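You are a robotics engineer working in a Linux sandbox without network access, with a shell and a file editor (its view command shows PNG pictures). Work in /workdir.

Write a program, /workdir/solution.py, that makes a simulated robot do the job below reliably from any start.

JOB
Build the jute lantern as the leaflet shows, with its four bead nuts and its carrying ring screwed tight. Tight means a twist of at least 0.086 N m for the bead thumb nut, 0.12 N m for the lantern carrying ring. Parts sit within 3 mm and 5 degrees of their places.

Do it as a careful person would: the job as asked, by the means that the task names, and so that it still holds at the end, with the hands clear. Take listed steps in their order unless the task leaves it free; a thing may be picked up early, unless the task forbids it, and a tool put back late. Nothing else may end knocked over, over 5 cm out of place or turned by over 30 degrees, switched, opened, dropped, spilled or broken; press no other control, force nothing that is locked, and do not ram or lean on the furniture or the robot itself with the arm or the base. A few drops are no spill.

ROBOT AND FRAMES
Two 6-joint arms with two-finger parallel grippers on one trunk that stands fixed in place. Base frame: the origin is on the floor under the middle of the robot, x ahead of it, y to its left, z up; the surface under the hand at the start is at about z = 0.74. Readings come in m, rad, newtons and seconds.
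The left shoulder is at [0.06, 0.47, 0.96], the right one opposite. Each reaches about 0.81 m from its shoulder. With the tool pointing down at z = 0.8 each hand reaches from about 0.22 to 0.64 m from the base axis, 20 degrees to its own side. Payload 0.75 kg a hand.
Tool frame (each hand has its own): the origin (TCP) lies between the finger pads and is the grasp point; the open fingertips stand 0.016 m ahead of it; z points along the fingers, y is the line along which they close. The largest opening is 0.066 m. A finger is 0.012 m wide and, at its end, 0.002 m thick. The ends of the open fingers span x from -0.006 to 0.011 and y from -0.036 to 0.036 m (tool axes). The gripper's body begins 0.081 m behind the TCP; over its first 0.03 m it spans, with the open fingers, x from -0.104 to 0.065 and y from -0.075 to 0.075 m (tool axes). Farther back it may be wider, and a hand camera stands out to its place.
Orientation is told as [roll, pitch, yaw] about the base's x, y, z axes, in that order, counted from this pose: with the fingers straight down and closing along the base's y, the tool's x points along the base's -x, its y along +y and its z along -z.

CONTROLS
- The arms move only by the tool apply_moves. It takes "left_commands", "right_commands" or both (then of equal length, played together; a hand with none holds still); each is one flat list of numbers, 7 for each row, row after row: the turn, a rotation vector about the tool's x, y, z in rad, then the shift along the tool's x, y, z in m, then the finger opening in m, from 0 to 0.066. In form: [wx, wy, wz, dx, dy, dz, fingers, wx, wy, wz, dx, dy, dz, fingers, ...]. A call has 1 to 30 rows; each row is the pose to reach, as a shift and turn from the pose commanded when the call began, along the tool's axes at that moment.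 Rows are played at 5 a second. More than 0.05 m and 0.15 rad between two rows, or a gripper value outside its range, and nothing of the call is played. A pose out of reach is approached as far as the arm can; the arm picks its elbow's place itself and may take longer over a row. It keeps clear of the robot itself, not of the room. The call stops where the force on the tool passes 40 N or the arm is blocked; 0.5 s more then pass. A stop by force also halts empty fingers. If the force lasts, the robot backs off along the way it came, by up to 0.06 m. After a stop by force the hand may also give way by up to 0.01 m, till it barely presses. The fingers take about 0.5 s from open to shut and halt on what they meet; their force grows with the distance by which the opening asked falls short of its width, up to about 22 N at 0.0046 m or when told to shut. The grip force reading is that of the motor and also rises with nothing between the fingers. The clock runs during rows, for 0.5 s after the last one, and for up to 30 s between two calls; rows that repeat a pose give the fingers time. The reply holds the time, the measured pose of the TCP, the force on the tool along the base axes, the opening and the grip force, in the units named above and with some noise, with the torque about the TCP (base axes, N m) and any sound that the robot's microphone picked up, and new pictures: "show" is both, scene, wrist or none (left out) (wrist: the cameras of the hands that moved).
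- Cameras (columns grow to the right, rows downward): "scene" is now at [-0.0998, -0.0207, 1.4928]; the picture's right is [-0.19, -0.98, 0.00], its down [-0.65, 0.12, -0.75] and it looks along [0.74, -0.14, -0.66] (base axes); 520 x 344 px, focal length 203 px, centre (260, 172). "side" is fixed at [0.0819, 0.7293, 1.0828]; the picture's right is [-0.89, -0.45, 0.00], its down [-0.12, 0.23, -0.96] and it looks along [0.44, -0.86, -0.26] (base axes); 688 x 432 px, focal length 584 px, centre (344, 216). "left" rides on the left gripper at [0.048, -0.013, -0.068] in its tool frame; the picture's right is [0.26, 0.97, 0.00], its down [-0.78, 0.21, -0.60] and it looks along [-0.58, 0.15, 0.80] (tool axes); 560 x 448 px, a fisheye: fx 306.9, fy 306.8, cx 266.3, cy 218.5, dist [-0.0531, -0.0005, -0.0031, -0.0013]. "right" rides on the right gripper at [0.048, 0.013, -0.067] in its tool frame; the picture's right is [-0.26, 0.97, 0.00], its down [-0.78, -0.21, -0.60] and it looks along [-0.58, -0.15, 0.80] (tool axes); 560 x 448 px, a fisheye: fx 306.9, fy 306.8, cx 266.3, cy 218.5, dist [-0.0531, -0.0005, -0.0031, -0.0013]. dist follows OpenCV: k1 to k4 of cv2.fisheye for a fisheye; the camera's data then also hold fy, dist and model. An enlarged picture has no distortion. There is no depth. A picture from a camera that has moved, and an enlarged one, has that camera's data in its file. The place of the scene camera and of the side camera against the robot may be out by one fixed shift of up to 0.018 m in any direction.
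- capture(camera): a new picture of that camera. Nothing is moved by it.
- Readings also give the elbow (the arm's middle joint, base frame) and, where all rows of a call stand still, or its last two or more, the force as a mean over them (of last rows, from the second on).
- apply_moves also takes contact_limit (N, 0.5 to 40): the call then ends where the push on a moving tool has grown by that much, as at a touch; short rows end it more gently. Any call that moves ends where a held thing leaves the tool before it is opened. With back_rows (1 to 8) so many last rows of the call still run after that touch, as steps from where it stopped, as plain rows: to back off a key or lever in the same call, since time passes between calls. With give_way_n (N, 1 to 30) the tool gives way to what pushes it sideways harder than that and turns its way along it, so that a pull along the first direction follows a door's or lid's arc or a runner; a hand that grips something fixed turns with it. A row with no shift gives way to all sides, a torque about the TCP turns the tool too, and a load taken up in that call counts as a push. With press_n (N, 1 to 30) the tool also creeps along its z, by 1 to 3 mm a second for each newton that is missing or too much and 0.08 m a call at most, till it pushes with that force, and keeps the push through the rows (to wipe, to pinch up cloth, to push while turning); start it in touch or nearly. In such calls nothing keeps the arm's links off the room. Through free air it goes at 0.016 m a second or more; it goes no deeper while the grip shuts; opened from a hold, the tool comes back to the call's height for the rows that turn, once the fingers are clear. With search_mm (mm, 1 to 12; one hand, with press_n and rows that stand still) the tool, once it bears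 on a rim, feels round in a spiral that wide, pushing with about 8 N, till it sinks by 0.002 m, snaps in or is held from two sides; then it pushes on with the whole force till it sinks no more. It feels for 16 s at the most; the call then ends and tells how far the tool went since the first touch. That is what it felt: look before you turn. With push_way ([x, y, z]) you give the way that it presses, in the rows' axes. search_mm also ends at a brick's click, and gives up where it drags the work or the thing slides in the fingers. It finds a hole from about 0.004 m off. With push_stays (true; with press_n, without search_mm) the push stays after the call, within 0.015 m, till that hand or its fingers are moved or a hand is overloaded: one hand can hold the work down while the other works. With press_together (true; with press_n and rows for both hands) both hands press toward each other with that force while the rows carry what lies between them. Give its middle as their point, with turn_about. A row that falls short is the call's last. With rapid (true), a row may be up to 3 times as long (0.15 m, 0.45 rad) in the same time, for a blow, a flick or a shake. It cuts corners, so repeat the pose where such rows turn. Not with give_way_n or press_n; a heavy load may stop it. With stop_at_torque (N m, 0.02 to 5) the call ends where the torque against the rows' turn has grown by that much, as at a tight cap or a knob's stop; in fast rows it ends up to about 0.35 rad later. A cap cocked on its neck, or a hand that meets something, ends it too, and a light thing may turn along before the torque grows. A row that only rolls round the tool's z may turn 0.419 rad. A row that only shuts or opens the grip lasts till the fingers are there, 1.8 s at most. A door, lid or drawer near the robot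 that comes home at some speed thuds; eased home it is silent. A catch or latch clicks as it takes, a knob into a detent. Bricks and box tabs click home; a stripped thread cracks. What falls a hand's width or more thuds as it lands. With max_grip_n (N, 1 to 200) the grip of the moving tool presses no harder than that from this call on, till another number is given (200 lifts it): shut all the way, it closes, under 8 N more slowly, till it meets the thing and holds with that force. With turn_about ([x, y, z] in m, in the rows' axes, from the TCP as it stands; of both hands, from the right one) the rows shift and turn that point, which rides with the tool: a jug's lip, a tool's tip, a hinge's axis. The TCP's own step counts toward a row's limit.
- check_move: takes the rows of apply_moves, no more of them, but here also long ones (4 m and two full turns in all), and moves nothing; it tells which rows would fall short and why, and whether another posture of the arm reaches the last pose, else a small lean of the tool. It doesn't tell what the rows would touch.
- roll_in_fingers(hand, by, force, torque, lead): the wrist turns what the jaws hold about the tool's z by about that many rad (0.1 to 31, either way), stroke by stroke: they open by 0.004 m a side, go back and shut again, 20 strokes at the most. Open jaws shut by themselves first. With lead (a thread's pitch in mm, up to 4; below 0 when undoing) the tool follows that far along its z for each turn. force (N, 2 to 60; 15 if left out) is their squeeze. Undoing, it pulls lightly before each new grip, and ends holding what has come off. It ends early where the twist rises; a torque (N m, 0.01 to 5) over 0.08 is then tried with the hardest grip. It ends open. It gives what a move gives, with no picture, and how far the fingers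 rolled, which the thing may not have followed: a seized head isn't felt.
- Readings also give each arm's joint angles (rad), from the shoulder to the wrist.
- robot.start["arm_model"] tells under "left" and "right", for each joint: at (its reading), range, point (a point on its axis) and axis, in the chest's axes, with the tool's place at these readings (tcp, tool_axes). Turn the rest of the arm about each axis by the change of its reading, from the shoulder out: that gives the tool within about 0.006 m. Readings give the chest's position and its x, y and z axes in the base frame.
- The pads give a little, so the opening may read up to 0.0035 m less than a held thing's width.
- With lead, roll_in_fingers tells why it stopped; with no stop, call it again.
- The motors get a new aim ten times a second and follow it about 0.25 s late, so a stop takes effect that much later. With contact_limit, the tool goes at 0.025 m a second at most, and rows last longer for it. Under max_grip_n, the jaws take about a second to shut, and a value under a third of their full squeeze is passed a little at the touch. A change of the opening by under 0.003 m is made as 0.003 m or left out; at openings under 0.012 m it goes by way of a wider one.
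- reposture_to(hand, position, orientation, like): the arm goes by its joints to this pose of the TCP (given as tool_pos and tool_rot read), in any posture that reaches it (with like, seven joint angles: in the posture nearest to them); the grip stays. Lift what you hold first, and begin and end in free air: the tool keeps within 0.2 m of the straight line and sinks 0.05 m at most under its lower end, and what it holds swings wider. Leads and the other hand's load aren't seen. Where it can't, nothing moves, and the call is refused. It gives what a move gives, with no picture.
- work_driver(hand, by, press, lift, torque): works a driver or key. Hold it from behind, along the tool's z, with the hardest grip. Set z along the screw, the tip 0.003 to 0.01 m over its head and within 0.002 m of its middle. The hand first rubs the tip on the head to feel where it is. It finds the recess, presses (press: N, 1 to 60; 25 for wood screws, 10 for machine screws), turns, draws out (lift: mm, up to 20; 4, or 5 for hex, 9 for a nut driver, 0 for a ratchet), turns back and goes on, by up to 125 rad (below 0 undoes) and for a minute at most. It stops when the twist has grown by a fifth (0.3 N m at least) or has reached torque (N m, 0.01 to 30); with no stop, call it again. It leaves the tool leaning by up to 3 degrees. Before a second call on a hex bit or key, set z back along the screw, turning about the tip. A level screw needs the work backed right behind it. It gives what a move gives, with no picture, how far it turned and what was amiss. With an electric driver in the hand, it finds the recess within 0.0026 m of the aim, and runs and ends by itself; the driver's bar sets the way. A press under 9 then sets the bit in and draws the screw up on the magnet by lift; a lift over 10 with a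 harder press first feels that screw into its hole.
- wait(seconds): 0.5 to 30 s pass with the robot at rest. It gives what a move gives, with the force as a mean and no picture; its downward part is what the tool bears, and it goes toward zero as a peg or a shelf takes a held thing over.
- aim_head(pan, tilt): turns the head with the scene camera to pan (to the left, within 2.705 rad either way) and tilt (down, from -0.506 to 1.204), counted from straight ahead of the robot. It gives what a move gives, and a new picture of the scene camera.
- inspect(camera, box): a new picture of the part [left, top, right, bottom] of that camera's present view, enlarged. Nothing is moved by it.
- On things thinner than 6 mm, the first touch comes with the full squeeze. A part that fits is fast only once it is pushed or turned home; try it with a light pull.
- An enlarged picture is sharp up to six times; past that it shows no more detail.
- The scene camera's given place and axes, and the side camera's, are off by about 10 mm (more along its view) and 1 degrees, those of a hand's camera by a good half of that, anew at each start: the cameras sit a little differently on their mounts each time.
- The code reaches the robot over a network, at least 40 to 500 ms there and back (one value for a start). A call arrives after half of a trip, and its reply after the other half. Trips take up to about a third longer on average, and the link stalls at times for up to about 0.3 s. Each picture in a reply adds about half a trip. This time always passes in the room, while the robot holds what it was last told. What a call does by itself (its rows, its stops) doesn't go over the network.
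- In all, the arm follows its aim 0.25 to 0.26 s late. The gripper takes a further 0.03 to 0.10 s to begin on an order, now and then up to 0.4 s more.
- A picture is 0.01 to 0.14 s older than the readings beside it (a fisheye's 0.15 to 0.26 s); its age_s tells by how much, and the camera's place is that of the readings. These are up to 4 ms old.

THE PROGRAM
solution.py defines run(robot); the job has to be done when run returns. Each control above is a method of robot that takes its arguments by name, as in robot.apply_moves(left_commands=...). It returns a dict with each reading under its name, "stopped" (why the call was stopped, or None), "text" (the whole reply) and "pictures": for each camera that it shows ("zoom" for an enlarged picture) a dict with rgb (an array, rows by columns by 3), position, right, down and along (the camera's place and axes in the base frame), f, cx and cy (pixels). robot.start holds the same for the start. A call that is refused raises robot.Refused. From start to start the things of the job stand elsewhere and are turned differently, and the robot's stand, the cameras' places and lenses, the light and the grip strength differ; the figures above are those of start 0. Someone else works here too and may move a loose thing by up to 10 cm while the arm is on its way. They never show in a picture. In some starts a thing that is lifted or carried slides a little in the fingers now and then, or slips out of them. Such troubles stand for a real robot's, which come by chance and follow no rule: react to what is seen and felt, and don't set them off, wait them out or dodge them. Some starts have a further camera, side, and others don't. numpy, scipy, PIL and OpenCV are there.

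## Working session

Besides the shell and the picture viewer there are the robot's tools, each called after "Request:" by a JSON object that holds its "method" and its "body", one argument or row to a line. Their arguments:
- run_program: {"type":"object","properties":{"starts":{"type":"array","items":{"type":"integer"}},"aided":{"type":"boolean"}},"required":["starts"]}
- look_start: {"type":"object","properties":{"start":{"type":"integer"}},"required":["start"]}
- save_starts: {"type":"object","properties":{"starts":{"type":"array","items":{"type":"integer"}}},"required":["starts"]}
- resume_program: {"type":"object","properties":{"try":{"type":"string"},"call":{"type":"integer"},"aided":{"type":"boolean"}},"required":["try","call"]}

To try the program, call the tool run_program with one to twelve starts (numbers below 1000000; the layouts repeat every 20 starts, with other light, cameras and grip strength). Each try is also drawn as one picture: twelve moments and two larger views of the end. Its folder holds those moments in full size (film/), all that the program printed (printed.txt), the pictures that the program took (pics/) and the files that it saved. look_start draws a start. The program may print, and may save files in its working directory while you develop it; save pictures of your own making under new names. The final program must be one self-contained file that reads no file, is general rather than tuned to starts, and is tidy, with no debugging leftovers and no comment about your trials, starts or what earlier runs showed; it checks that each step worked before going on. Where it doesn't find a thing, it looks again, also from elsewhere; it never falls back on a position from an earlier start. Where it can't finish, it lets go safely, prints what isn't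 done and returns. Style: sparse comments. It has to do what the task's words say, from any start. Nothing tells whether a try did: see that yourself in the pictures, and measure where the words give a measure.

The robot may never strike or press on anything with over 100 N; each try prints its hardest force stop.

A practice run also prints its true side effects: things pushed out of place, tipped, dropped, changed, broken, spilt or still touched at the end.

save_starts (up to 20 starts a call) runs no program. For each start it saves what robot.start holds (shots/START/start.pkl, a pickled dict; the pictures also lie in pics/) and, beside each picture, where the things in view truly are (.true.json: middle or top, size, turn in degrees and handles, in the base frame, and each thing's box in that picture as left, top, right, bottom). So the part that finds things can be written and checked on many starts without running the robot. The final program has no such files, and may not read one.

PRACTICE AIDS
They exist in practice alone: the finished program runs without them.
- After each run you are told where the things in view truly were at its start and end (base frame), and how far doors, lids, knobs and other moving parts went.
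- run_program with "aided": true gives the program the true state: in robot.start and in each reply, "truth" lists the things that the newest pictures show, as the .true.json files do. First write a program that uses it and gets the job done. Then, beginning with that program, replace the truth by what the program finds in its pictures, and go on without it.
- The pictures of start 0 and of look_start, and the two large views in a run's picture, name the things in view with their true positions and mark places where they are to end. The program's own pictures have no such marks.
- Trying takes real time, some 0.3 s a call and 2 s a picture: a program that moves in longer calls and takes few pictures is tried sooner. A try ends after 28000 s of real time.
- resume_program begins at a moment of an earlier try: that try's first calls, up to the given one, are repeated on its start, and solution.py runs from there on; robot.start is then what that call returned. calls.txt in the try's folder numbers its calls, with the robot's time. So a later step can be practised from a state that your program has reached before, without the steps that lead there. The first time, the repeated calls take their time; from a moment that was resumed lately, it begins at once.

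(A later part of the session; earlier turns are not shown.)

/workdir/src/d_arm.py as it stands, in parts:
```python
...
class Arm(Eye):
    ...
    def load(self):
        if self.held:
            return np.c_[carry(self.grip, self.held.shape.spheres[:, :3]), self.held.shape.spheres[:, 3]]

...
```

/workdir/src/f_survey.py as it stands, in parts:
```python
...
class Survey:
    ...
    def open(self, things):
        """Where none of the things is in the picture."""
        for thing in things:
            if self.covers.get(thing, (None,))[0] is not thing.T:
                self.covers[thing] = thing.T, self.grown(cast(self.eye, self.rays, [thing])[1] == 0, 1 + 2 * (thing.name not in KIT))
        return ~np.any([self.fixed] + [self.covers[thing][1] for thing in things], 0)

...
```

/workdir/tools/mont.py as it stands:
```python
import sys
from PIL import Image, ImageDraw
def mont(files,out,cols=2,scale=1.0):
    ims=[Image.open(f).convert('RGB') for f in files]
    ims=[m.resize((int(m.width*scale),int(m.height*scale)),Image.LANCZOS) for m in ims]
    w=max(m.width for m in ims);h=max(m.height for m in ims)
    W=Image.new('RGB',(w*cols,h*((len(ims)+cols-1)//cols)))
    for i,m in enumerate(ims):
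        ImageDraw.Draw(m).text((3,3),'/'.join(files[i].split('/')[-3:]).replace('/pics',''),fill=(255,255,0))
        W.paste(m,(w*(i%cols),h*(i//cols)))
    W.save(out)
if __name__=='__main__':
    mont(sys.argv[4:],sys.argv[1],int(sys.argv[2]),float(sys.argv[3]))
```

```bash
cd /workdir; cat src/j_job.py dev/harness.py dev/plan1.py dev/plan2.py dev/exp_screw.py dev/lib.py dev/bundle.py; cat solution.py; cat tools/lg tools/ck
```

```text
# ---------------------------------------------------------------- the job

LIFT = 0.03
SEATS = dict(socket=12.0, candle=3.5, post=12.0, panel=18.0, plate=118.0, nut=133.5, roof=0.0)


class Builder(Finder):
    def stages(self, arm, part, poses, rise, spare=1.0, more=()):
        return Stage(arm, self.grips[part.name], poses, rise, self.obstacles(arm, [part], False) + list(more), spare)

    def plan(self, part, place):
        """The cheapest way to the place: straight, by way of the mat, or from hand to hand. Returns cost and action."""
        turns = TURNS[part.name]
        picks = {arm: self.stages(arm, part, part.T @ turns, LIFT) for arm in self.arms}
        puts = {arm: self.stages(arm, part, place.pose() @ turns, place.mouths[0] + 0.014, 0.5) for arm in self.arms}
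        best = (np.inf, None)
        for arm in self.arms:
            cost, j, k = cheapest(picks[arm], puts[arm], limit=best[0])
            if j is not None:
                best = (cost, ('straight', arm, j, turns[k[0]], turns[k[1]]))
        least = min(cheapest(stage)[0] for stage in picks.values()), min(cheapest(stage)[0] for stage in puts.values())
        if sum(least) + 1.2 < best[0]:
            relay = self.plan_handover if part.name in ('panel', 'plate') else self.plan_stopover
            best = relay(part, picks, puts, best)
        return best

    def plan_stopover(self, part, picks, puts, best):
        turns = TURNS[part.name]
        x, y = grid(np.arange(-0.16, 0.11, 0.03), np.arange(-0.27, 0.28, 0.03))
        things = [thing for thing in self.landmarks[1:] + self.parts if thing is not part] + [self.leaflet]
        room = clearance(np.c_[x, y, 0 * x + 0.008, 0 * x + part.shape.width][:, None], things, 0.06)
        far = np.max([norm(np.c_[x, y] - arm.frames(HOME)[0][:2, 3], axis=1) for arm in self.arms], 0)
        order = np.argsort(np.where((room > 0.02) & (x - part.shape.width > DIM['mat_x0'] * MM), far - 2 * room, np.inf))
        for n in order[:8]:
            for yaw in np.arange(8 if len(turns) == 1 else 1) * np.pi / 4:
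                T = at(x[n], y[n], -part.shape.corners[:, 2].min(), yaw)
                firsts, seconds = [], []
                for arm in self.arms:
                    stop = self.stages(arm, part, T @ turns, LIFT)
                    firsts.append((*cheapest(picks[arm], stop, limit=best[0] - 1.2), arm))
                    seconds.append(cheapest(stop, puts[arm], limit=best[0] - 1.2)[0])
                cost, j, k, arm = min(firsts, key=lambda first: first[0])
                if cost + min(seconds) + 1.2 < best[0]:
                    best = (cost + min(seconds) + 1.2, ('stopover', arm, j, turns[k[0]], T @ turns[k[1]]))
        return best

    def plan_handover(self, part, picks, puts, best):
        turns, grips = TURNS[part.name], self.grips[part.name]
        for giver in self.arms:
            taker = self.other(giver)
            if cheapest(picks[giver])[0] + cheapest(puts[taker])[0] + 1.2 >= best[0]:
                continue
            for ahead, yaw in itertools.product((0.3, 0.37), vec(0, 25, -25, 50, -50) * DEG):
                T = at(*carry(self.trunk.T, vec(ahead, 0, 0))[:2], 0.2, yaw)
                take = self.stages(taker, part, T @ turns, 0)
                for _ in range(6):
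                    second, j2, k2 = cheapest(take, puts[taker], limit=best[0] - 1.2)
                    if j2 is None:
                        break
                    hands = [body for q in take.q[:2, k2[0], j2] for body in taker.bodies(q, grips.gap(j2))]
                    first, j, k = cheapest(picks[giver], self.stages(giver, part, T @ turns, 0, more=hands), limit=best[0] - 1.2 - second)
                    if j is not None:
                        best = (first + second + 1.2, ('handover', giver, j, turns[k[0]], T @ turns[k[1]],
                                                       j2, inv(turns[k[1]]) @ turns[k2[0]], turns[k2[1]]))
                        break
                    take.cost[k2[0], norm(grips.T[:, :3, 3] - grips.T[j2, :3, 3], axis=1) < 0.008] = np.inf
        return best

    def fetch(self, part, place):
        """Gets the part into a hand that can put it in its place; returns that arm and the turn to give it there."""
        for _ in range(3):
            cost, action = self.plan(part, place)
            if action is None:
                break
            way, arm, j, turn_by, then, *more = action
            note('PLAN', part.name, way, arm.name, cost, 'w', self.grips[part.name].width[j] / MM)
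            self.park(self.other(arm))
            self.pick(arm, part, j, turn_by, LIFT)
            if way == 'straight':
                return arm, then
            if way == 'stopover':
                self.set_down(arm, then)
            else:
                self.travel(arm, arm.solve(then @ inv(arm.grip)))
                self.check_hold(arm, [arm], [self.spot(part)])
                self.pick(self.other(arm), part, more[0], more[1], 0)
                self.park(arm)
                return self.other(arm), more[2]
        raise Trouble(f'no hand can bring the {part.name} to its place')

    def put(self, part, place):
        arm, turn_by = self.fetch(part, place)
        self.insert(arm, place, turn_by)
        self.jostled()
        self.let_go(arm)
        part.cov = spread(1, 1.5, 1, 2)
        self.look([arm, self.other(arm), self.head], [part], [self.spot(part)])
        self.built.append(part)
        note('PLACED', part.name, twist_between(place.pose() @ turn_by, part.T) / U)

    def on_base(self, x, y, z, yaw=0.0):
        return lambda: self.base.T @ at(x * MM, y * MM, z * MM, yaw)

    def places(self):
        rod = DIM['rod']
        return dict(socket=Place('socket', self.on_base(0, 0, SEATS['socket']), [6]),
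                    candle=Place('candle', self.on_base(0, 0, SEATS['socket'] + SEATS['candle']), [14.5]),
                    posts=[Place('post', self.on_base(i * rod, j * rod, SEATS['post'], np.pi + k * np.pi / 2), [129, 108, 6])
                           for k, (i, j) in enumerate(CORNERS)],
                    panels=[Place('panel', self.on_base(i * rod, j * rod, SEATS['panel'], abs(j) * np.pi / 2), [100])
                            for i, j in ((0, 1), (-1, 0), (0, -1), (1, 0))],
                    plate=Place('plate', self.on_base(0, 0, SEATS['plate']), [23]),
                    nuts=[Place('nut', self.on_base(i * rod, j * rod, 139), [9.5], slack=1.5) for i, j in CORNERS],
                    roof=Place('roof', self.on_base(0, 0, SEATS['plate'] + SEATS['roof']), [8]))
exec(open('/workdir/dev/plan2.py').read().split("\nif __name__")[0])
import traceback
cv2.setNumThreads(1)
START=int(os.getcwd().split('start')[-1].split('_')[0]) if 'start' in os.getcwd() else 0
LOG=open('log.txt','w',buffering=1) if 'runs' in os.getcwd() else sys.stdout
STATE=dict(calls=0,t=0,looks=0)
U=np.r_[[DEG]*3,[MM]*3]
def log(*a):
    print(f'[{STATE["calls"]} {STATE["t"]:.0f}s]',*[f'{x:.2f}' if isinstance(x,(float,np.floating)) else x for x in a],file=LOG)
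note=log
SERVO=[]
_send=Arm.send
def send(self,commands,gap,**o):
    q,c=self.q,self.command
    try: _send(self,commands,gap,**o)
    finally: SERVO.append((STATE['calls'],self.name,q,c,commands[-6:],len(commands),self.q,self.lag.copy(),gap,sys._getframe(2).f_code.co_name,sys._getframe(3).f_code.co_name))
Arm.send=send
class Spy:
    def __init__(s,robot): s.r=robot; s.start=robot.start; s.Refused=robot.Refused; s.last=robot.start
    def __getattr__(s,k):
        f=getattr(s.r,k)
        def g(**kw):
            r=f(**kw); STATE['calls']+=1
            if 'time_s' in r: STATE['t']=r['time_s']
            if 'left_tool_pos' in r: s.last=r
            if r.get('stopped'): log('STOPPED',r['stopped'])
            for line in r.get('text','').split('\n'):
                if k not in('capture','inspect','aim_head') and not line.startswith(('left','right','time_s','chest','head','stopped')) and line.strip(): log('TEXT',line[:200])
            return r
        return g
def pose_text(T): return f'p{T[:3,3]/MM} lean{np.r_[T[:2,2]/DEG]} yaw{yaw_of(T)/DEG:.1f}'
_look=Cell.look
def look(self,eyes,subjects=(),*a,**k):
    before=[e.camera().T for e in eyes]; was=[s.T for s in subjects]; t=time.process_time()
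    r=_look(self,eyes,subjects,*a,**k); STATE['looks']+=1; n=STATE['looks']
    log(f'look{n}',f'q={self.quality:.2f}',*[f'{e.name[0]}{twist_between(T,e.camera().T)/U}' for e,T in zip(eyes,before)],'base',twist_between(frame(),self.base.T)[2:5]/U[2:5],f'{time.process_time()-t:.1f}s')
    for s,T,x in zip(subjects,was,r): log('   ',s.name,f'{x[0]:.2f}/{x[1]}',pose_text(s.T),'d',twist_between(T,s.T)/U)
    if self.views:
        os.makedirs('looks',exist_ok=True); W=self.things()
        sheet([overlay(v,W,self.landmarks+self.built+list(subjects),spacing=9) for v in self.views],f'looks/{n:03d}.jpg',min(3,len(self.views)))
    return r
Cell.look=look
def true_start(w):
    for a in w.arms: a.sync(HOME)
    B=trueB(START)
    pic=w.robot.aim_head(pan=float(np.arctan2(B[1],B[0]+.1)),tilt=0.86)['pictures']['scene']
    w.stand_at(at(*-B)); w.parts=true_parts(w,START)
    cam=Body('scene',shifted(given_pose(pic),-B),cov=spread(1,1,15,15))
    fit([View(pic,cam)],w.things(),[cam],w.landmarks+w.parts,starts=64,rounds=6); cam.cov=cam.cov*9+spread(.1,.1,1,1); w.head.pose=cam
    w.look([w.head],spots=[(vec(0,y,.03),.13) for y in(-.28,0,.28)])
    w.stand_at(w.head.pose.T@inv(given_pose(pic)))
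    log('footing',twist_between(at(*-B),w.trunk.T)/U)
def tune(w,a):
    w.tune(a); log(a.name,'errors',a.errors/np.r_[[DEG]*9,[MM]*3,[DEG]*3,[MM]*3],'mount',twist_between(a.given_mount,a.mount.T)/U)
def P(w,kind): return [p for p in w.parts if p.name==kind]
def guarded(go):
    def run(robot):
        try: go(Spy(robot))
        except Exception: traceback.print_exc(file=LOG); print(traceback.format_exc()[-200:])
        pickle.dump(SERVO,open('servo.pkl','wb')); print('calls',STATE['calls'],'robot s',STATE['t'],'cpu',round(time.process_time()))
    return run

def state(w,a): r=w.robot.last; return f"gap {r[a.name+'_finger_gap']*1e3:.1f} F {r[a.name+'_finger_force']} f {np.array(r[a.name+'_ft_force'])} m {np.array(r[a.name+'_moment'])}"
def checkpoint(w,name):
    r=w.robot; views=w.views; w.views=None; objs=[w,w.head,*w.arms]
    for o in objs: o.robot=None
    import types
    def dump(o):
        if isinstance(o,(Body,Eye,Cell)): return o
    sh={id(s):k for k,s in w.shapes.items()}
    class Pk(pickle.Pickler):
        def persistent_id(self,o):
            if isinstance(o,Shape) and id(o) in sh: return ('shape',sh[id(o)])
            if isinstance(o,type) and o.__name__ in globals() and globals()[o.__name__] is o and o.__module__ not in('numpy',): return ('class',o.__name__)
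    g=w.grips; w.grips=None
    Pk(open(f'ck_{name}_{STATE["calls"]}_{STATE["t"]:.1f}.pkl','wb')).dump((w,dict(STATE))); w.grips=g; w.views=views
    for o in objs: o.robot=r
    log('CHECKPOINT',name)
def restore(robot):
    t=robot.start['time_s']
    if t<1: return None,None
    f=[f for f in sorted(glob.glob(f'/workdir/runs/*_start{START}*/ck_*_*_*.pkl')) if abs(float(f[:-4].split('_')[-1])-t)<.35][-1]; log('restore',f,t)
    S={k:m(DIM) for k,m in MAKERS.items()}
    class Un(pickle.Unpickler):
        def persistent_load(self,p): return S[p[1]] if p[0]=='shape' else globals()[p[1]]
    w,st=Un(open(f,'rb')).load(); STATE.update(st); w.grips=make_grips(w.shapes)
    for o in (w,w.head,*w.arms): o.robot=robot
    return w,os.path.basename(f).split('_')[1]
exec(open('/workdir/dev/lib.py').read())
def true_parts(cell,n):
    B=trueB(n); P=[]
    for t in truth(n):
        c=np.array(t['centre'])-B; y=t['yaw']*DEG; nm=t['name']; R=rot_z(y)@rot_y(t['tilt']*DEG)
        kind=[k for k in('post','panel','plate','roof','socket','candle','nut') if k in nm][0]
        h=dict(post=53,panel=49,plate=4,roof=38.5,socket=9,candle=28.5,nut=0)[kind]*MM
        if kind=='panel': R=EYE
        b=Body(kind,frame(R,c-R[:,2]*h),cell.shapes[kind],spread(.5,2,1.5,1)); b.label=nm.split()[0]; P.append(b)
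    return P
def mock(n):
    class R: start=pickle.load(open(f'/workdir/shots/{n}/start.pkl','rb'))
    c=Cell(R); c.stand_at(at(*-trueB(n))); c.parts=true_parts(c,n)
    for a in c.arms: a.q=HOME
    return c
if __name__=='__main__':
  G=make_grips()
  for n in map(int,sys.argv[1:]):
    c=mock(n); P=lambda k:[p for p in c.parts if p.name==k]; print('layout',n,trueB(n)[:2])
    steps=[(P('socket')[0],at(0,0,.013),TURNS['socket'],.02),(P('candle')[0],at(0,0,.016),TURNS['candle'],.025)]
    po=P('post')
    for k,p in ((0,po[2]),(3,po[0]),(1,po[3]),(2,po[1])): steps.append((p,at(CORNERS[k][0]*.046,CORNERS[k][1]*.046,.013,np.pi+k*np.pi/2),spins(1),.135))
    pa=P('panel'); f=lambda l,s:[p for p in pa if p.label==l and p.p[1]*s>0][0]
    for p,T in ((f('rosette',-1),at(.046,0,.018)),(f('rosette',1),at(-.046,0,.018)),(f('lattice',1),at(0,.046,.018,np.pi/2)),(f('lattice',-1),at(0,-.046,.018,np.pi/2))): steps.append((p,T,spins(2),.105))
    steps.append((P('plate')[0],at(0,0,.119),spins(4),.026))
    for (i,j),p in zip(CORNERS,P('nut')): steps.append((p,at(i*.046,j*.046,.1345),TURNS['nut'],.02))
    steps.append((P('roof')[0],at(0,0,.119),TURNS['roof'],.04))
    for p,Y,S,rise in steps:
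        t=time.time(); g=G[p.name]; out=[]
        def d(s,j,k):
            T=s.poses[k]@g.T[j]; z=T[:3,2]; return f'[h{np.arctan2(T[0,1]*-1,T[1,1])/DEG:.0f} t{np.arccos(-z[2])/DEG:.0f} r{s.room[k,j]/MM:.1f}]'
        for a in c.arms:
            W=c.obstacles(a,[p],False)
            s1=Stage(a,g,p.T@TURNS[p.name],.03,W); s2=Stage(a,g,Y@S,rise,W,.5)
            cost,j,k=cheapest(s1,s2)
            if j is not None: out.append(f'{a.name[0].upper()} {cost:.1f} w{g.width[j]/MM:.0f} {d(s1,j,k[0])}{d(s2,j,k[1])}')
            else:
                r=[cheapest(s) for s in(s1,s2)]
                out.append(a.name[0]+' '+' '.join('-' if j is None else f'({cost:.1f} w{g.width[j]/MM:.0f}{d(s,j,k[0])})' for s,(cost,j,k) in zip((s1,s2),r)))
        print(f'{p.name:7}',(p.p[:2]/MM).round(),(Y[:2,3]/MM).round(),' | '.join(out),f'{time.time()-t:.1f}s')
        p.T=Y
exec(open('/workdir/dev/plan1.py').read().split("if __name__")[0].replace('Cell(R)','Builder(R)'))
def sequence(c):
    P=lambda k:[p for p in c.parts if p.name==k]; L=c.places(); po=P('post'); pa=P('panel'); f=lambda l,s:[p for p in pa if p.label==l and p.p[1]*s>0][0]
    return [(P('socket')[0],L['socket']),(P('candle')[0],L['candle'])]+[(p,L['posts'][k]) for k,p in ((0,po[2]),(3,po[0]),(1,po[3]),(2,po[1]))]+[(f('rosette',-1),L['panels'][3]),(f('rosette',1),L['panels'][1]),(f('lattice',1),L['panels'][0]),(f('lattice',-1),L['panels'][2]),(P('plate')[0],L['plate'])]+list(zip(P('nut'),L['nuts']))+[(P('roof')[0],L['roof'])]
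if __name__=='__main__':
  for n in map(int,sys.argv[1:]):
    c=mock(n); out=[]
    for p,L in sequence(c):
        t=time.time(); cost,a=c.plan(p,L); s=f'{p.name[:3]} '+('NONE' if a is None else f'{a[0][2]}{a[1].name[0].upper()}{cost:.1f}'.replace('r','',1))
        p.T=L.pose()
        if p.name=='nut':
            p.T=shifted(p.T,-UP*.0055)
            for arm in c.arms:
                cost,j,h=c.arc(arm,p)
                if j is not None: s+=f" {arm.name[0]}{(h[0]-h[-1])/DEG:.0f}@{np.arccos(-c.grips['turn nut'].T[j,2,2])/DEG:.0f}"
        out.append(s+(f' ({time.time()-t:.0f}s)' if time.time()-t>2 else ''))
    print(n,trueB(n)[:2],' | '.join(out),flush=True)
exec(open('/workdir/dev/harness.py').read())
def screw(w,part,place):
    cost,j,hs,arm=min([(*w.arc(a,part),a) for a in w.arms],key=lambda x:x[0]); g=w.grips['turn nut']
    log('ARC',arm.name,np.arccos(-g.T[j,2,2])/DEG,hs[0]/DEG,hs[-1]/DEG)
    w.park(w.other(arm))
    centre=lambda:np.r_[place.pose()[:2,3],part.p[2]]
    part.T=frame(rot_z(hs[0]),centre()); w.reach(arm,part,g,j)
    eyes=w.watch(arm,centre(),.02,[part,w.base])
    turned=0; forces=[6,10,15,200,200]; level=0; after=0
    for n in range(70):
        G=8 if not after else forces[level]
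        arm.set_gap(0,max_grip_n=G); z=part.p[2]; log('shut',G,state(w,arm))
        drop=.8*MM*(hs[0]-hs)/2/np.pi+.5*MM
        path=arm.solve(frame(rot_z(hs),centre()-np.outer(drop,UP))@g.T[j])
        near=z-w.base.p[2]<.1355
        for some in ([path[1:3],path[3:6],path[6:len(path)//2],path[len(path)//2:]] if near and len(path)>14 else [path[1:3],path[3:]] if near else [path[1:]]):
            try: arm.play(some,free=False)
            except Stopped as e: log('ST',e); break
            log('   turn',state(w,arm),'lag',(arm.command-arm.q)*1e3,'off',(carry(arm.hand()@inv(g.T[j]),vec(0,0,0))-centre())/MM)
        turned+=hs[0]-hs[-1]
        arm.play([arm.q],free=False); arm.set_gap(g.gap(j))
        back=arm.solve(frame(rot_z(hs[::-1]),centre()-UP*drop[-1]*(not near))@g.T[j]); arm.play(back[1:],rest=2)
        part.cov=spread(.3,1,.4,1); w.jostled(.1); w.look(eyes,[part],[(centre(),.03)])
        log('STROKE',n,'turned',turned/2/np.pi,'z',(part.p[2]-w.base.p[2])/MM,'G',G)
        T=frame(rot_z(hs[0]),centre())@g.T[j]; w.adjust(arm,T,centre(),.7*MM,3)
        if after: level+=1
        if level==len(forces): break
        if turned>7.5*2*np.pi: after=1
    arm.set_gap(g.gap(j),max_grip_n=200); arm.slide(shifted(arm.hand(),-arm.hand()[:3,2]*g.back[j]),.008)
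def go(robot):
    w,name=restore(robot)
    if not w:
        w=Builder(robot); true_start(w)
        for a in w.arms: tune(w,a); w.park(a)
        w.order=[p for p,_ in sequence(w)]; name='0'; checkpoint(w,name)
    L=w.places(); L=[L['socket'],L['candle']]+[L['posts'][k] for k in(0,3,1,2)]+[L['panels'][k] for k in(3,1,0,2)]+[L['plate']]+L['nuts']+[L['roof']]
    po=dict(zip((0,3,1,2),w.order[2:6]))
    for n,ks in zip(range(6,10),((0,3),(1,2),(0,1),(2,3))): L[n].guides=[po[k] for k in ks]
    for n in range(int(name),len(L)):
        w.put(w.order[n],L[n])
        if L[n].name=='nut': screw(w,w.order[n],L[n])
        checkpoint(w,str(n+1))
run=guarded(go)
import glob,os,pickle,sys,time,json
os.environ['OPENBLAS_NUM_THREADS']='1'
for _f in sorted(glob.glob('/workdir/src/*.py')): exec(compile(open(_f).read(),_f,'exec'))
np.set_printoptions(precision=2,suppress=True,linewidth=200)
def overlay(view,things,wanted=None,scale=1.0,spacing=4):
    e=visible_edges(view,things,wanted or things,spacing)
    im=cv2.resize(view.rgb,None,fx=scale,fy=scale,interpolation=cv2.INTER_CUBIC).copy()
    for u in (e['uv']+.5)*scale-.5: cv2.circle(im,tuple(np.round(u*16).astype(int)),12,(255,0,255),-1,cv2.LINE_AA,4)
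    return im
def sheet(ims,out,cols=3,labels=None):
    h=max(m.shape[0] for m in ims);w=max(m.shape[1] for m in ims)
    W=np.zeros((h*((len(ims)+cols-1)//cols),w*cols,3),np.uint8)
    for i,m in enumerate(ims):
        m=np.ascontiguousarray(m).copy()
        if labels: cv2.putText(m,str(labels[i]),(4,16),0,.55,(255,255,0),1,cv2.LINE_AA)
        W[h*(i//cols):h*(i//cols)+m.shape[0],w*(i%cols):w*(i%cols)+m.shape[1]]=m
    cv2.imwrite(out,W[...,::-1])
PL=[(0.54,0.145),(0.59,0.145),(0.59,0.145),(0.54,-0.005),(0.49,0.095),(0.54,0.045),(0.54,0.095),(0.54,-0.005),(0.59,0.095),(0.54,0.045),(0.49,-0.005),(0.49,-0.005),(0.54,0.145),(0.54,0.045),(0.54,0.095),(0.54,0.145),(0.59,0.045),(0.49,0.195),(0.49,0.045),(0.54,0.045)]
def trueB(n): return np.array([PL[n%20][0]-.035,PL[n%20][1]-.19,.749])
def truth(n):
    seen={}
    for f in glob.glob(f'/workdir/shots/{n%20}/pics/*.true.json'):
        for t in json.load(open(f))['things']: seen[(t['name'],tuple(t['centre']))]=t
    return [seen[k] for k in sorted(seen)]
import scipy.sparse as sp
def bundle(sets,d,keys,make,iters=8,reach0=12,dimsig=3.0,verbose=True):
    """sets: list of (W, [(cam,views)]); things with cov are free. W's things have .kind = key of make(d)."""
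    d=dict(d); d0=dict(d)
    bodies=[b for W,G in sets for b in W if b.cov is not None]+[c for W,G in sets for c,v in G if c.cov is not None]
    bodies=list({id(b):b for b in bodies}.values())
    col={id(b):len(keys)+6*i for i,b in enumerate(bodies)}; N=len(keys)+6*len(bodies); T0=[b.T.copy() for b in bodies]
    for it in range(iters):
        S=make(d); dS={}
        for k in keys:
            e=dict(d); e[k]+=1e-3; S2=make(e)
            for n in S:
                a,b=S[n].outline(vec(.1,.1,.2))[0],S2[n].outline(vec(.1,.1,.2))[0]
                if a.shape==b.shape and np.abs(a-b).max()>1e-10: dS.setdefault(n,[]).append((k,S2[n]))
        rows=[]
        for W,G in sets:
            for b in W: b.shape=S[b.name]
            for cam,views in G:
                for v in views:
                    if hasattr(v,'pre'): v.pre()
                    WW=W+getattr(v,'extra',[])
                    e=visible_edges(v,WW,[b for b in W if not getattr(b,'mute',0)],6)
                    if not len(e['X']): continue
                    pl,st=edge_candidates(v,e,1,max(int(reach0*.75**it),5))
                    J=np.zeros((len(pl),N),np.float32)
                    if id(cam) in col: J[:,col[id(cam)]:col[id(cam)]+6]=-np.c_[np.cross(e['X']-cam.p,e['pull']),e['pull']]
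                    for k in np.unique(e['owner']):
                        m=e['owner']==k; b=W[k]
                        if id(b) in col: J[m,col[id(b)]:col[id(b)]+6]=np.c_[np.cross(e['X'][m]-b.p,e['pull'][m]),e['pull'][m]]
                        eye=carry(inv(b.T),cam.p); P=b.shape.outline(eye)[0]
                        for key,s2 in dS.get(b.name,[]):
                            dX=(s2.outline(eye)[0]-P)[e['index'][m]]@b.T[:3,:3].T/1e-3
                            J[m,keys.index(key)]=np.sum(dX*e['pull'][m],1)
                    rows.append((sp.csr_matrix(J),pl,st,np.hypot(.8,.1*norm(e['pull'],axis=1)*MM)))
        J=sp.vstack([r[0] for r in rows]).astype(float).tocsr(); pl,st,wd=(np.concatenate([r[i] for r in rows]) for i in(1,2,3))
        P=np.zeros((N,N)); mean=np.zeros(N)
        for i,k in enumerate(keys): P[i,i]=1/dimsig**2; mean[i]=d0[k]-d[k]
        for b,T in zip(bodies,T0):
            c=col[id(b)]; P[c:c+6,c:c+6]=np.linalg.inv(b.cov); mean[c:c+6]=twist_between(b.T,T)
        z=np.zeros(N)
        for sg in np.geomspace(max(reach0/3*.7**it,1),1,8):
            miss=(pl-(J@z)[:,None]); s2=(wd*sg)**2; f=st*np.exp(-.5*miss**2/s2[:,None]); tot=f.sum(1)+.12
            w=f.sum(1)/tot/s2*.25; H=(J.T@sp.diags(w)@J).toarray()+P
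            z+=np.linalg.solve(H,J.T@((f*miss).sum(1)/tot/s2*.25)+P@(mean-z))
        for i,k in enumerate(keys): d[k]+=z[i]
        for b in bodies: b.T=nudged(b.T,z[col[id(b)]:col[id(b)]+6])
        if verbose: print(it,len(pl),np.mean(1-.12/tot).round(3),flush=True)
    sd=np.sqrt(np.diag(np.linalg.inv(H)))
    print('; '.join(f'{k} {d[k]:.2f}({sd[i]:.2f})' for i,k in enumerate(keys)))
    return d
exec(open('/workdir/dev/harness.py').read())
def go(robot):
    w=Builder(robot); D=[]
    def keep(tag,views): D.extend((tag,v.rgb,v.lens,v.camera.T,[a.q for a in w.arms],[a.opening for a in w.arms]) for v in views)
    for a in w.arms: a.sync(HOME)
    w.find_kit(); log('footing',twist_between(at(*-trueB(START)),w.trunk.T)/U)
    w.look([w.head],spots=[(vec(x,y,.02),.135) for x in(-.15,.08) for y in(-.33,0,.33)]); keep('head',w.views)
    w.look([w.head],spots=[(vec(-.03,y,.02),.22) for y in(-.24,.24)]); keep('half',w.views)
    w.parts=true_parts(w,START)
    for a in w.arms:
        tune(w,a)
        for x,y in((-.17,.12),(-.12,.33),(.03,.4),(.15,.33)):
            t=vec(x,-y*a.side,0.01)
            q=w.viewpoint(a,t,.04,lambda h,r,far:2*(r-1.2)**2+3*abs(far-.22),near=.17)
            if q is None: log('no view',x,y); continue
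            w.travel(a,q); w.look([a],spots=[(t,.07)]); keep(a.name,w.views)
        w.park(a)
    checkpoint(w,'0')
    for d in D: d[2].__class__=Lens
    pickle.dump([(t,rgb,vars(l),T,q,o) for t,rgb,l,T,q,o in D],open('views.pkl','wb'))
run=guarded(go)
#!/bin/bash
# lg RUN [from-pattern] [n] : condensed log; V=pattern to drop
sed -n "/${2:-CHECKPOINT}/,\$p" /workdir/runs/$1/log.txt | grep -v -E "^\s+(File|\^|~|raise|w\.|self\.|arm\.|return|try|if |go\(|for |finally)|Traceback|${V:-zzzz}" | sed -E 's/\[ +/[/g; s/ +/ /g; s/([0-9])\.([0-9])[0-9]+/\1.\2/g; s/-0\.0?([] ])/0\1/g; s/([[ ])0\.0?([] ])/\10\2/g; s/([0-9])\.([] ])/\1\2/g; s/ \]/]/g' | cut -c1-${W:-170} | head -${3:-80}
#!/bin/bash
# ck RUN : call numbers to resume at for each checkpoint
for f in $(ls /workdir/runs/$1/ck_*.pkl | sort -t_ -k4 -n); do t=${f##*_}; t=${t%.pkl}; echo -n "$(basename $f | cut -d_ -f2):$(grep " $t s" /workdir/runs/$1/calls.txt | grep -v -E 'capture|inspect' | tail -1 | cut -d' ' -f1) "; done; echo
```

```bash
cd /workdir; ls pics start0/pics | head -40; ls runs; tail -5 runs/014_start20/printed.txt; python3 - <<'E'
import json
t=json.load(open('/workdir/shots/0/pics/000_scene.true.json'))
for x in t['things']: print(x)
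print({k:v for k,v in t.items() if k!='things'})
E
```

```text
pics:

start0/pics:
000_left.json
000_left.png
000_right.json
000_right.png
000_scene.json
000_scene.png
000_side.json
000_side.png
002_start0
003_start0
004_start0
004_start1
004_start2
005_start0
005_start10
005_start17
005_start4
006_start20
006_start21
006_start30
006_start38
007_start20
007_start21
008_start30
008_start31
009_start30
009_start31
009_start50
010_start30
010_start31
011_start20
011_start25
011_start30
011_start36
011_start50
012_start30
013_start25
014_start20
015_start41
015_start45
015_start46
015_start47
015_start48
015_start49
015_start51
015_start53
015_start54
015_start55
  File "/workdir/src/d_arm.py", line 210, in slide
    raise Trouble(f'the {self.name} arm does not reach that far')
<run_path>.Trouble: the right arm does not reach that far

calls 697 robot s 1058.2 cpu 33
{'name': 'brass candle socket', 'centre': [0.438, 0.308, 0.758], 'size': [0.05, 0.05, 0.018], 'yaw': 70.0, 'tilt': 0, 'foot_top_z': [0.749, 0.767], 'box': [143, 226, 157, 239]}
{'name': 'battery candle', 'centre': [0.337, -0.33, 0.777], 'size': [0.038, 0.038, 0.057], 'yaw': -174.0, 'tilt': 0, 'foot_top_z': [0.749, 0.806], 'box': [303, 220, 314, 233]}
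{'name': 'grooved lantern post', 'centre': [0.375, 0.155, 0.802], 'size': [0.02, 0.02, 0.106], 'yaw': 90.0, 'tilt': 0, 'foot_top_z': [0.749, 0.855], 'box': [180, 223, 192, 244]}
{'name': 'grooved lantern post', 'centre': [0.375, 0.09, 0.802], 'size': [0.02, 0.02, 0.106], 'yaw': -180.0, 'tilt': 0, 'foot_top_z': [0.749, 0.855], 'box': [198, 220, 208, 241]}
{'name': 'grooved lantern post', 'centre': [0.375, -0.18, 0.802], 'size': [0.02, 0.02, 0.106], 'yaw': 90.0, 'tilt': 0, 'foot_top_z': [0.749, 0.855], 'box': [268, 209, 275, 229]}
{'name': 'grooved lantern post', 'centre': [0.375, -0.245, 0.802], 'size': [0.02, 0.02, 0.106], 'yaw': -180.0, 'tilt': 0, 'foot_top_z': [0.749, 0.855], 'box': [283, 207, 291, 227]}
{'name': 'rosette panel', 'centre': [0.485, 0.29, 0.8], 'size': [0.079, 0.005, 0.098], 'yaw': -90.0, 'tilt': 0, 'foot_top_z': [0.751, 0.849], 'box': [139, 207, 166, 223]}
{'name': 'rosette panel', 'centre': [0.585, -0.38, 0.8], 'size': [0.079, 0.005, 0.098], 'yaw': -90.0, 'tilt': 0, 'foot_top_z': [0.751, 0.849], 'box': [292, 170, 309, 185]}
{'name': 'lattice panel', 'centre': [0.485, -0.38, 0.8], 'size': [0.079, 0.005, 0.098], 'yaw': -90.0, 'tilt': 0, 'foot_top_z': [0.751, 0.849], 'box': [298, 185, 318, 200]}
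{'name': 'lattice panel', 'centre': [0.585, 0.29, 0.8], 'size': [0.079, 0.005, 0.098], 'yaw': -90.0, 'tilt': 0, 'foot_top_z': [0.751, 0.849], 'box': [144, 189, 169, 205]}
{'name': 'lantern top plate', 'centre': [0.54, 0.145, 0.761], 'size': [0.124, 0.124, 0.008], 'yaw': -90.0, 'tilt': 0, 'foot_top_z': [0.757, 0.765], 'box': [177, 194, 207, 220]}
{'name': 'lantern roof', 'centre': [0.54, -0.235, 0.787], 'size': [0.13, 0.13, 0.077], 'yaw': -90.0, 'tilt': 0, 'foot_top_z': [0.749, 0.826], 'box': [260, 181, 291, 205]}
{'name': 'bead thumb nut', 'centre': [0.337, -0.248, 0.756], 'size': [0.021, 0.02, 0.015], 'yaw': 143.0, 'tilt': 0, 'foot_top_z': [0.749, 0.764]}
{'name': 'bead thumb nut', 'centre': [0.323, 0.111, 0.756], 'size': [0.021, 0.02, 0.015], 'yaw': 65.0, 'tilt': 0, 'foot_top_z': [0.749, 0.764], 'box': [197, 247, 203, 253]}
{'name': 'bead thumb nut', 'centre': [0.307, -0.171, 0.752], 'size': [0.021, 0.02, 0.015], 'yaw': 49.0, 'tilt': 37, 'foot_top_z': [0.738, 0.767]}
{'name': 'bead thumb nut', 'centre': [0.339, -0.104, 0.756], 'size': [0.021, 0.02, 0.015], 'yaw': 103.0, 'tilt': 0, 'foot_top_z': [0.749, 0.764]}
{'time_s': 0.0}
```

View /workdir/start0/pics/000_scene.png

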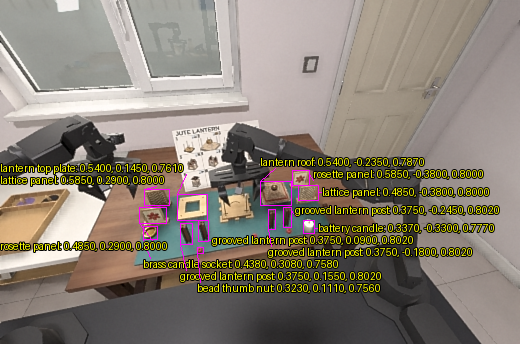

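```bash
cd /workdir; cat dev/leaf.py; ls /tmp/*.png /tmp/*.jpg 2>/dev/null | head -50; ls runs/002_start0 runs/002_start0/pics runs/003_start0/pics | head -60
```

```text
exec(open('/workdir/dev/lib.py').read())
ims=[]
for n in range(20):
    st=pickle.load(open(f'shots/{n}/start.pkl','rb')); p=st['pictures']['scene']; v=View(p,Body('s',shifted(given_pose(p),-trueB(n))))
    X,Y=np.meshgrid(np.arange(.6,-.42,-.004),np.arange(.75,-.75,-.004),indexing='ij'); uv=v.project(np.c_[X.ravel(),Y.ravel(),np.full(X.size,-.009)]).reshape(*X.shape,2).astype(np.float32)
    im=cv2.remap(p['rgb'],uv,None,cv2.INTER_LINEAR); cv2.rectangle(im,(int((.75-.39)/.004),int(.47/.004)),(int(1.14/.004),int(.79/.004)),(255,0,255)); ims.append(im)
sheet(ims,'/tmp/a.png',5,list(range(20)))
/tmp/a.jpg
/tmp/a.png
/tmp/b.jpg
/tmp/b.png
/tmp/g17.png
/tmp/g4.png
/tmp/m.png
/tmp/scenes.png
runs/002_start0:
calls.txt
film
film.png
pics
printed.txt
solution.py

runs/002_start0/pics:
000_left.json
000_left.png
000_right.json
000_right.png
000_scene.json
000_scene.png
000_side.json
000_side.png
003_scene.json
003_scene.png
004_zoom.json
004_zoom.png
005_zoom.json
005_zoom.png
006_zoom.json
006_zoom.png
007_zoom.json
007_zoom.png
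008_zoom.json
008_zoom.png
009_zoom.json
009_zoom.png
010_zoom.json
010_zoom.png
011_zoom.json
011_zoom.png
012_zoom.json
012_zoom.png
013_zoom.json
013_zoom.png

runs/003_start0/pics:
000_left.json
000_left.png
000_right.json
000_right.png
000_scene.json
000_scene.png
000_side.json
000_side.png
003_right.json
003_right.png
004_zoom.json
004_zoom.png
006_right.json
006_right.png
007_zoom.json
007_zoom.png
010_right.json
010_right.png
011_zoom.json
```

```bash
cd /workdir; python3 tools/mont.py /tmp/a.png 5 0.45 runs/002_start0/pics/0{04,05,06,07,08,09,10,11,12,13}_zoom.png
```

```text
(no output)
```

View /tmp/a.png

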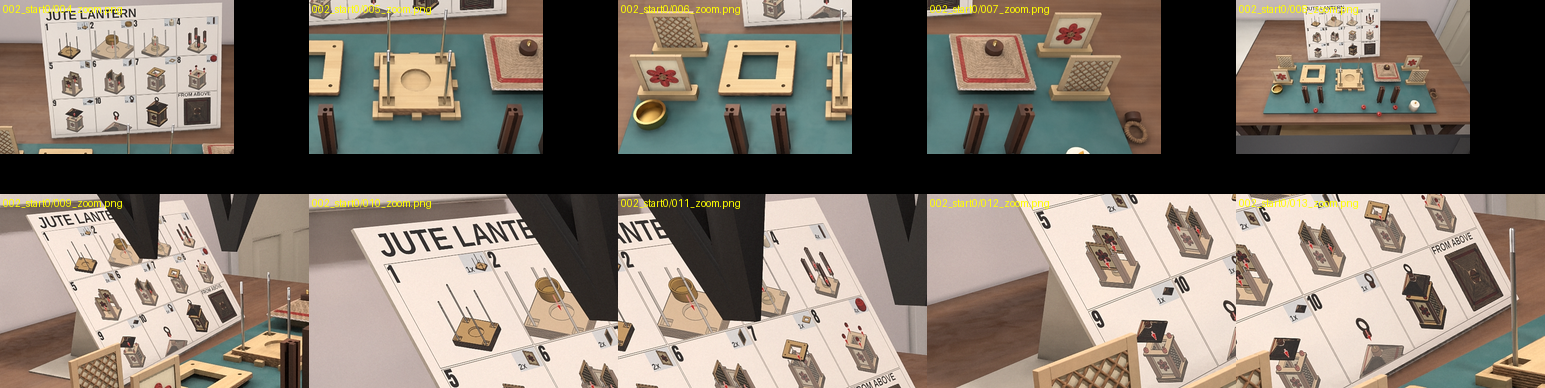

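```bash
cd /workdir; ls runs/003_start0/pics/*zoom.png; python3 tools/mont.py /tmp/a.png 4 0.6 runs/003_start0/pics/*zoom.png
```

```text
runs/003_start0/pics/004_zoom.png
runs/003_start0/pics/007_zoom.png
runs/003_start0/pics/011_zoom.png
runs/003_start0/pics/017_zoom.png
runs/003_start0/pics/021_zoom.png
```

View /tmp/a.png

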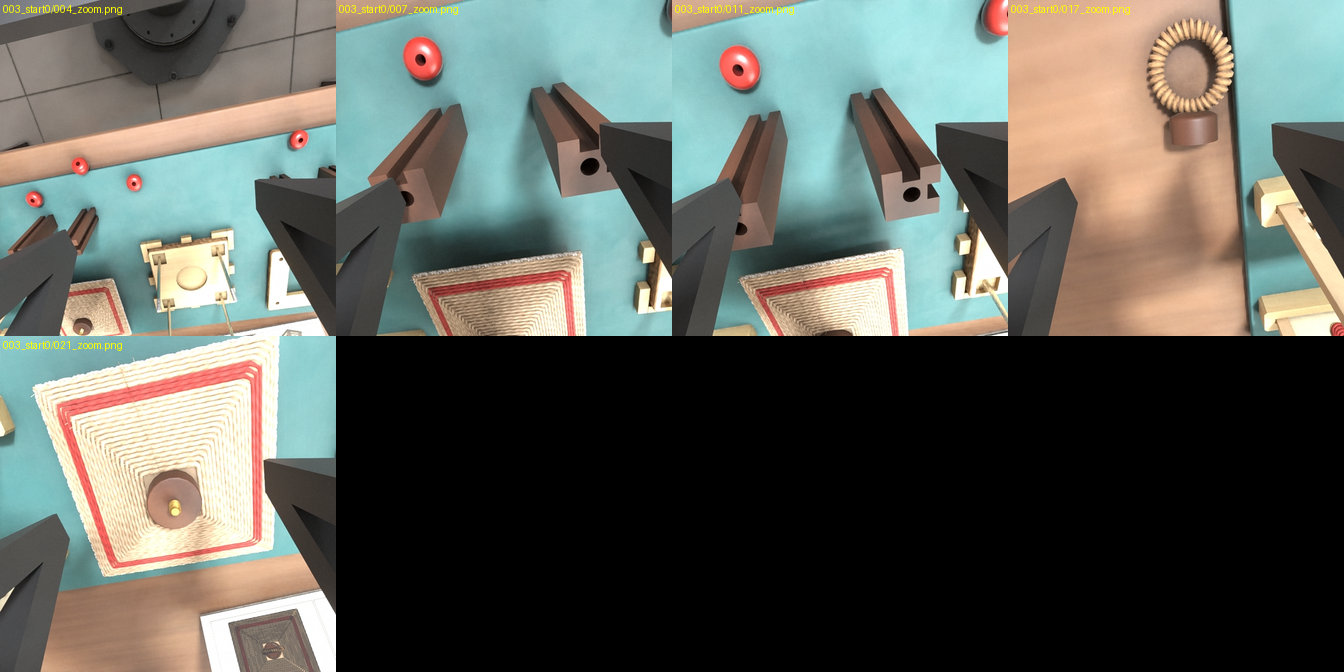

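```bash
cd /workdir; cp -r src /tmp/src_ctx5; (timeout 500 python3 dev/plan2.py 1 2 8 16 0 12 15 3 7 > /tmp/p1.txt 2>&1 &); timeout 500 python3 dev/plan2.py 4 5 6 9 10 11 13 14 17 18 19 > /tmp/p2.txt 2>&1; sleep 20; cat /tmp/p1.txt /tmp/p2.txt
```

```text
1 [ 0.55 -0.05] soc NONE | can R2.6 | pos oL4.8 (5s) | pos R1.8 | pos L0.6 | pos R0.2 | pan NONE | pan L1.6 | pan L1.8 | pan R0.3 | pla L0.5 | nut R2.9 r36@40 l36@40 | nut L1.0 r108@40 l96@30 | nut R0.8 r156@20 | nut R2.6 r102@40 (4s) | roo R0.2
2 [ 0.55 -0.05] soc NONE | can R2.8 (2s) | pos oL4.8 (5s) | pos R1.8 | pos L0.6 | pos R0.2 | pan NONE | pan L1.6 | pan L1.8 | pan R0.3 | pla L0.5 | nut R2.1 r36@40 l36@40 | nut L1.4 r108@40 l96@30 | nut R0.8 r156@20 | nut R1.6 r102@40 | roo R0.2
8 [ 0.55 -0.1 ] soc oL4.0 (3s) | can oR2.5 (3s) | pos R2.1 | pos R0.6 | pos oL1.5 (6s) | pos R0.1 | pan NONE | pan nL2.1 (2s) | pan nL2.2 | pan R0.1 | pla L1.4 | nut R1.0 r72@40 | nut R1.1 r132@30 l78@40 | nut R0.6 r222@0 | nut R1.3 r108@30 | roo R0.1
16 [ 0.55 -0.15] soc oL2.8 (2s) | can R0.2 | pos R1.9 | pos R0.3 | pos oL1.4 (6s) | pos R0.1 | pan R1.1 | pan nL2.0 (3s) | pan nL2.3 | pan R0.1 | pla nL1.9 (3s) | nut R0.8 r102@40 | nut R1.2 r162@10 | nut R0.6 r222@0 | nut R2.0 r138@30 (3s) | roo R0.1
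0 [ 0.51 -0.05] soc oL3.6 (4s) | can R0.6 (2s) | pos L1.5 | pos R0.4 | pos L0.2 | pos R0.1 | pan R0.7 | pan L0.5 | pan L0.6 | pan R0.1 | pla L0.3 | nut R1.0 r84@40 l78@40 | nut L1.0 r132@30 l126@30 | nut R0.6 r222@0 l72@40 | nut R1.1 r132@30 | roo R0.1
12 [ 0.51 -0.05] soc oL3.6 (3s) | can R0.6 | pos L1.5 | pos R0.4 | pos L0.2 | pos R0.1 | pan R0.7 | pan L0.5 | pan L0.6 | pan R0.1 | pla L0.3 | nut R1.7 r84@40 l78@40 | nut R1.1 r132@30 l126@30 | nut R0.6 r222@0 l72@40 | nut R1.1 r132@30 | roo R0.1
15 [ 0.51 -0.05] soc oL3.6 (3s) | can NONE | pos L1.5 | pos R0.4 | pos L0.2 | pos R0.1 | pan R0.7 | pan L0.5 | pan L0.6 | pan R0.1 | pla L0.3 | nut R1.1 r84@40 l78@40 | nut R1.1 r132@30 l126@30 | nut R0.7 r222@0 l72@40 | nut R1.7 r132@30 | roo R0.1
3 [ 0.51 -0.2 ] soc oR2.0 (5s) | can R0.1 | pos R0.2 | pos R0.1 | pos R0.1 | pos R0.1 | pan R0.1 | pan nL2.0 (3s) | pan nL2.1 (2s) | pan R0.0 | pla R0.3 | nut R0.8 r162@20 | nut R0.6 r222@0 | nut R0.6 r216@0 | nut R0.6 r222@0 | roo R0.0
7 [ 0.51 -0.2 ] soc oL3.5 (5s) | can R0.6 | pos R0.2 | pos R0.1 | pos R0.1 | pos R0.1 | pan R0.1 | pan nL2.0 (3s) | pan nL2.1 (3s) | pan R0.0 | pla R0.3 | nut R0.8 r162@20 | nut R0.7 r222@0 | nut R0.8 r216@0 | nut R1.0 r222@0 | roo R0.0
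4 [ 0.45 -0.1 ] soc oL2.0 (3s) | can R0.7 (3s) | pos R0.6 | pos R0.1 | pos L0.3 | pos R0.1 | pan R0.1 | pan L0.5 | pan L1.6 (2s) | pan R0.0 | pla L0.3 | nut R1.0 r138@30 l78@40 | nut R0.6 r222@0 l120@30 | nut R0.6 r222@0 l54@40 | nut R0.6 r222@0 | roo R0.0
5 [ 0.51 -0.15] soc oL2.0 (4s) | can R0.3 | pos R0.6 | pos R0.1 | pos R1.0 | pos R0.1 | pan R0.2 | pan nL2.0 (3s) | pan nL2.1 (2s) | pan R0.0 | pla R0.7 | nut R3.6 r132@30 | nut R0.6 r216@0 l66@40 | nut R0.9 r222@0 | nut R0.6 r216@0 | roo R0.0
6 [ 0.51 -0.1 ] soc oL2.0 (4s) | can R0.3 | pos R1.8 | pos R0.2 | pos oL1.4 (6s) | pos R0.1 | pan R0.5 | pan L1.6 (3s) | pan nL2.1 (4s) | pan R0.0 | pla L0.5 | nut L2.9 r102@30 l36@40 | nut R0.8 r168@10 l108@40 | nut R0.6 r222@0 | nut R2.1 r150@20 (4s) | roo R0.1
9 [ 0.51 -0.15] soc oL2.3 (4s) | can R0.1 | pos R0.6 | pos R0.1 | pos R1.0 | pos R0.1 | pan R0.2 | pan nL2.0 (3s) | pan nL2.1 (2s) | pan R0.0 | pla R0.7 | nut L3.4 r132@30 | nut R0.6 r216@0 l66@40 | nut R0.6 r222@0 | nut R0.6 r216@0 | roo R0.0
10 [ 0.45 -0.2 ] soc oL2.0 (5s) | can R0.2 | pos R0.1 | pos R0.1 | pos R0.1 | pos R0.1 | pan R0.0 | pan R1.7 (4s) | pan nL2.0 (3s) | pan R0.0 | pla R0.2 | nut R0.6 r222@0 | nut R0.6 r216@0 l42@40 | nut R0.6 r222@0 | nut R0.6 r222@0 | roo R0.0
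11 [ 0.45 -0.2 ] soc oL2.0 (4s) | can R0.1 | pos R0.1 | pos R0.1 | pos R0.1 | pos R0.1 | pan R0.0 | pan R1.7 (4s) | pan nL2.0 (3s) | pan R0.0 | pla R0.2 | nut R0.6 r222@0 | nut R0.6 r216@0 l42@40 | nut R0.6 r222@0 | nut R0.6 r222@0 | roo R0.0
13 [ 0.51 -0.15] soc oL2.5 (3s) | can R0.1 | pos R0.6 | pos R0.1 | pos R1.0 | pos R0.1 | pan R0.2 | pan nL2.0 (3s) | pan nL2.1 (2s) | pan R0.0 | pla R0.7 | nut R3.2 r132@30 | nut R1.2 r216@0 l66@40 | nut R0.6 r222@0 | nut R0.6 r216@0 | roo R0.0
14 [ 0.51 -0.1 ] soc NONE | can R0.1 | pos R1.8 | pos R0.2 | pos oL1.4 (6s) | pos R0.1 | pan R0.5 | pan L1.6 (3s) | pan nL2.1 (4s) | pan R0.0 | pla L0.5 | nut L3.5 r102@30 l36@40 | nut R0.8 r168@10 l108@40 | nut R0.6 r222@0 | nut R0.8 r150@20 | roo R0.1
17 [0.45 0.01] soc L0.9 (2s) | can R0.6 | pos L0.3 | pos R0.3 | pos L0.1 | pos R0.1 | pan R0.5 | pan L0.1 | pan L0.1 | pan R0.1 | pla L0.1 | nut L1.1 r78@40 l138@30 | nut R1.1 r120@30 l222@0 | nut R0.6 r222@0 l126@30 | nut L1.7 r132@30 l90@40 | roo R0.1
18 [ 0.45 -0.15] soc oL2.1 (4s) | can R0.1 | pos R0.2 | pos R0.1 | pos R0.2 | pos R0.1 | pan R0.0 | pan L1.6 (3s) | pan nL2.0 (3s) | pan R0.0 | pla R0.3 | nut R0.8 r180@10 | nut R0.6 r222@0 l96@40 | nut R0.6 r222@0 | nut R0.6 r222@0 | roo R0.0
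19 [ 0.51 -0.15] soc oL2.0 (4s) | can R0.1 | pos R0.6 | pos R0.1 | pos R1.0 | pos R0.1 | pan R0.2 | pan nL2.0 (3s) | pan nL2.1 (2s) | pan R0.0 | pla R0.7 | nut R0.7 r132@30 | nut R0.6 r216@0 l66@40 | nut R0.6 r222@0 | nut R0.7 r216@0 | roo R0.0
```

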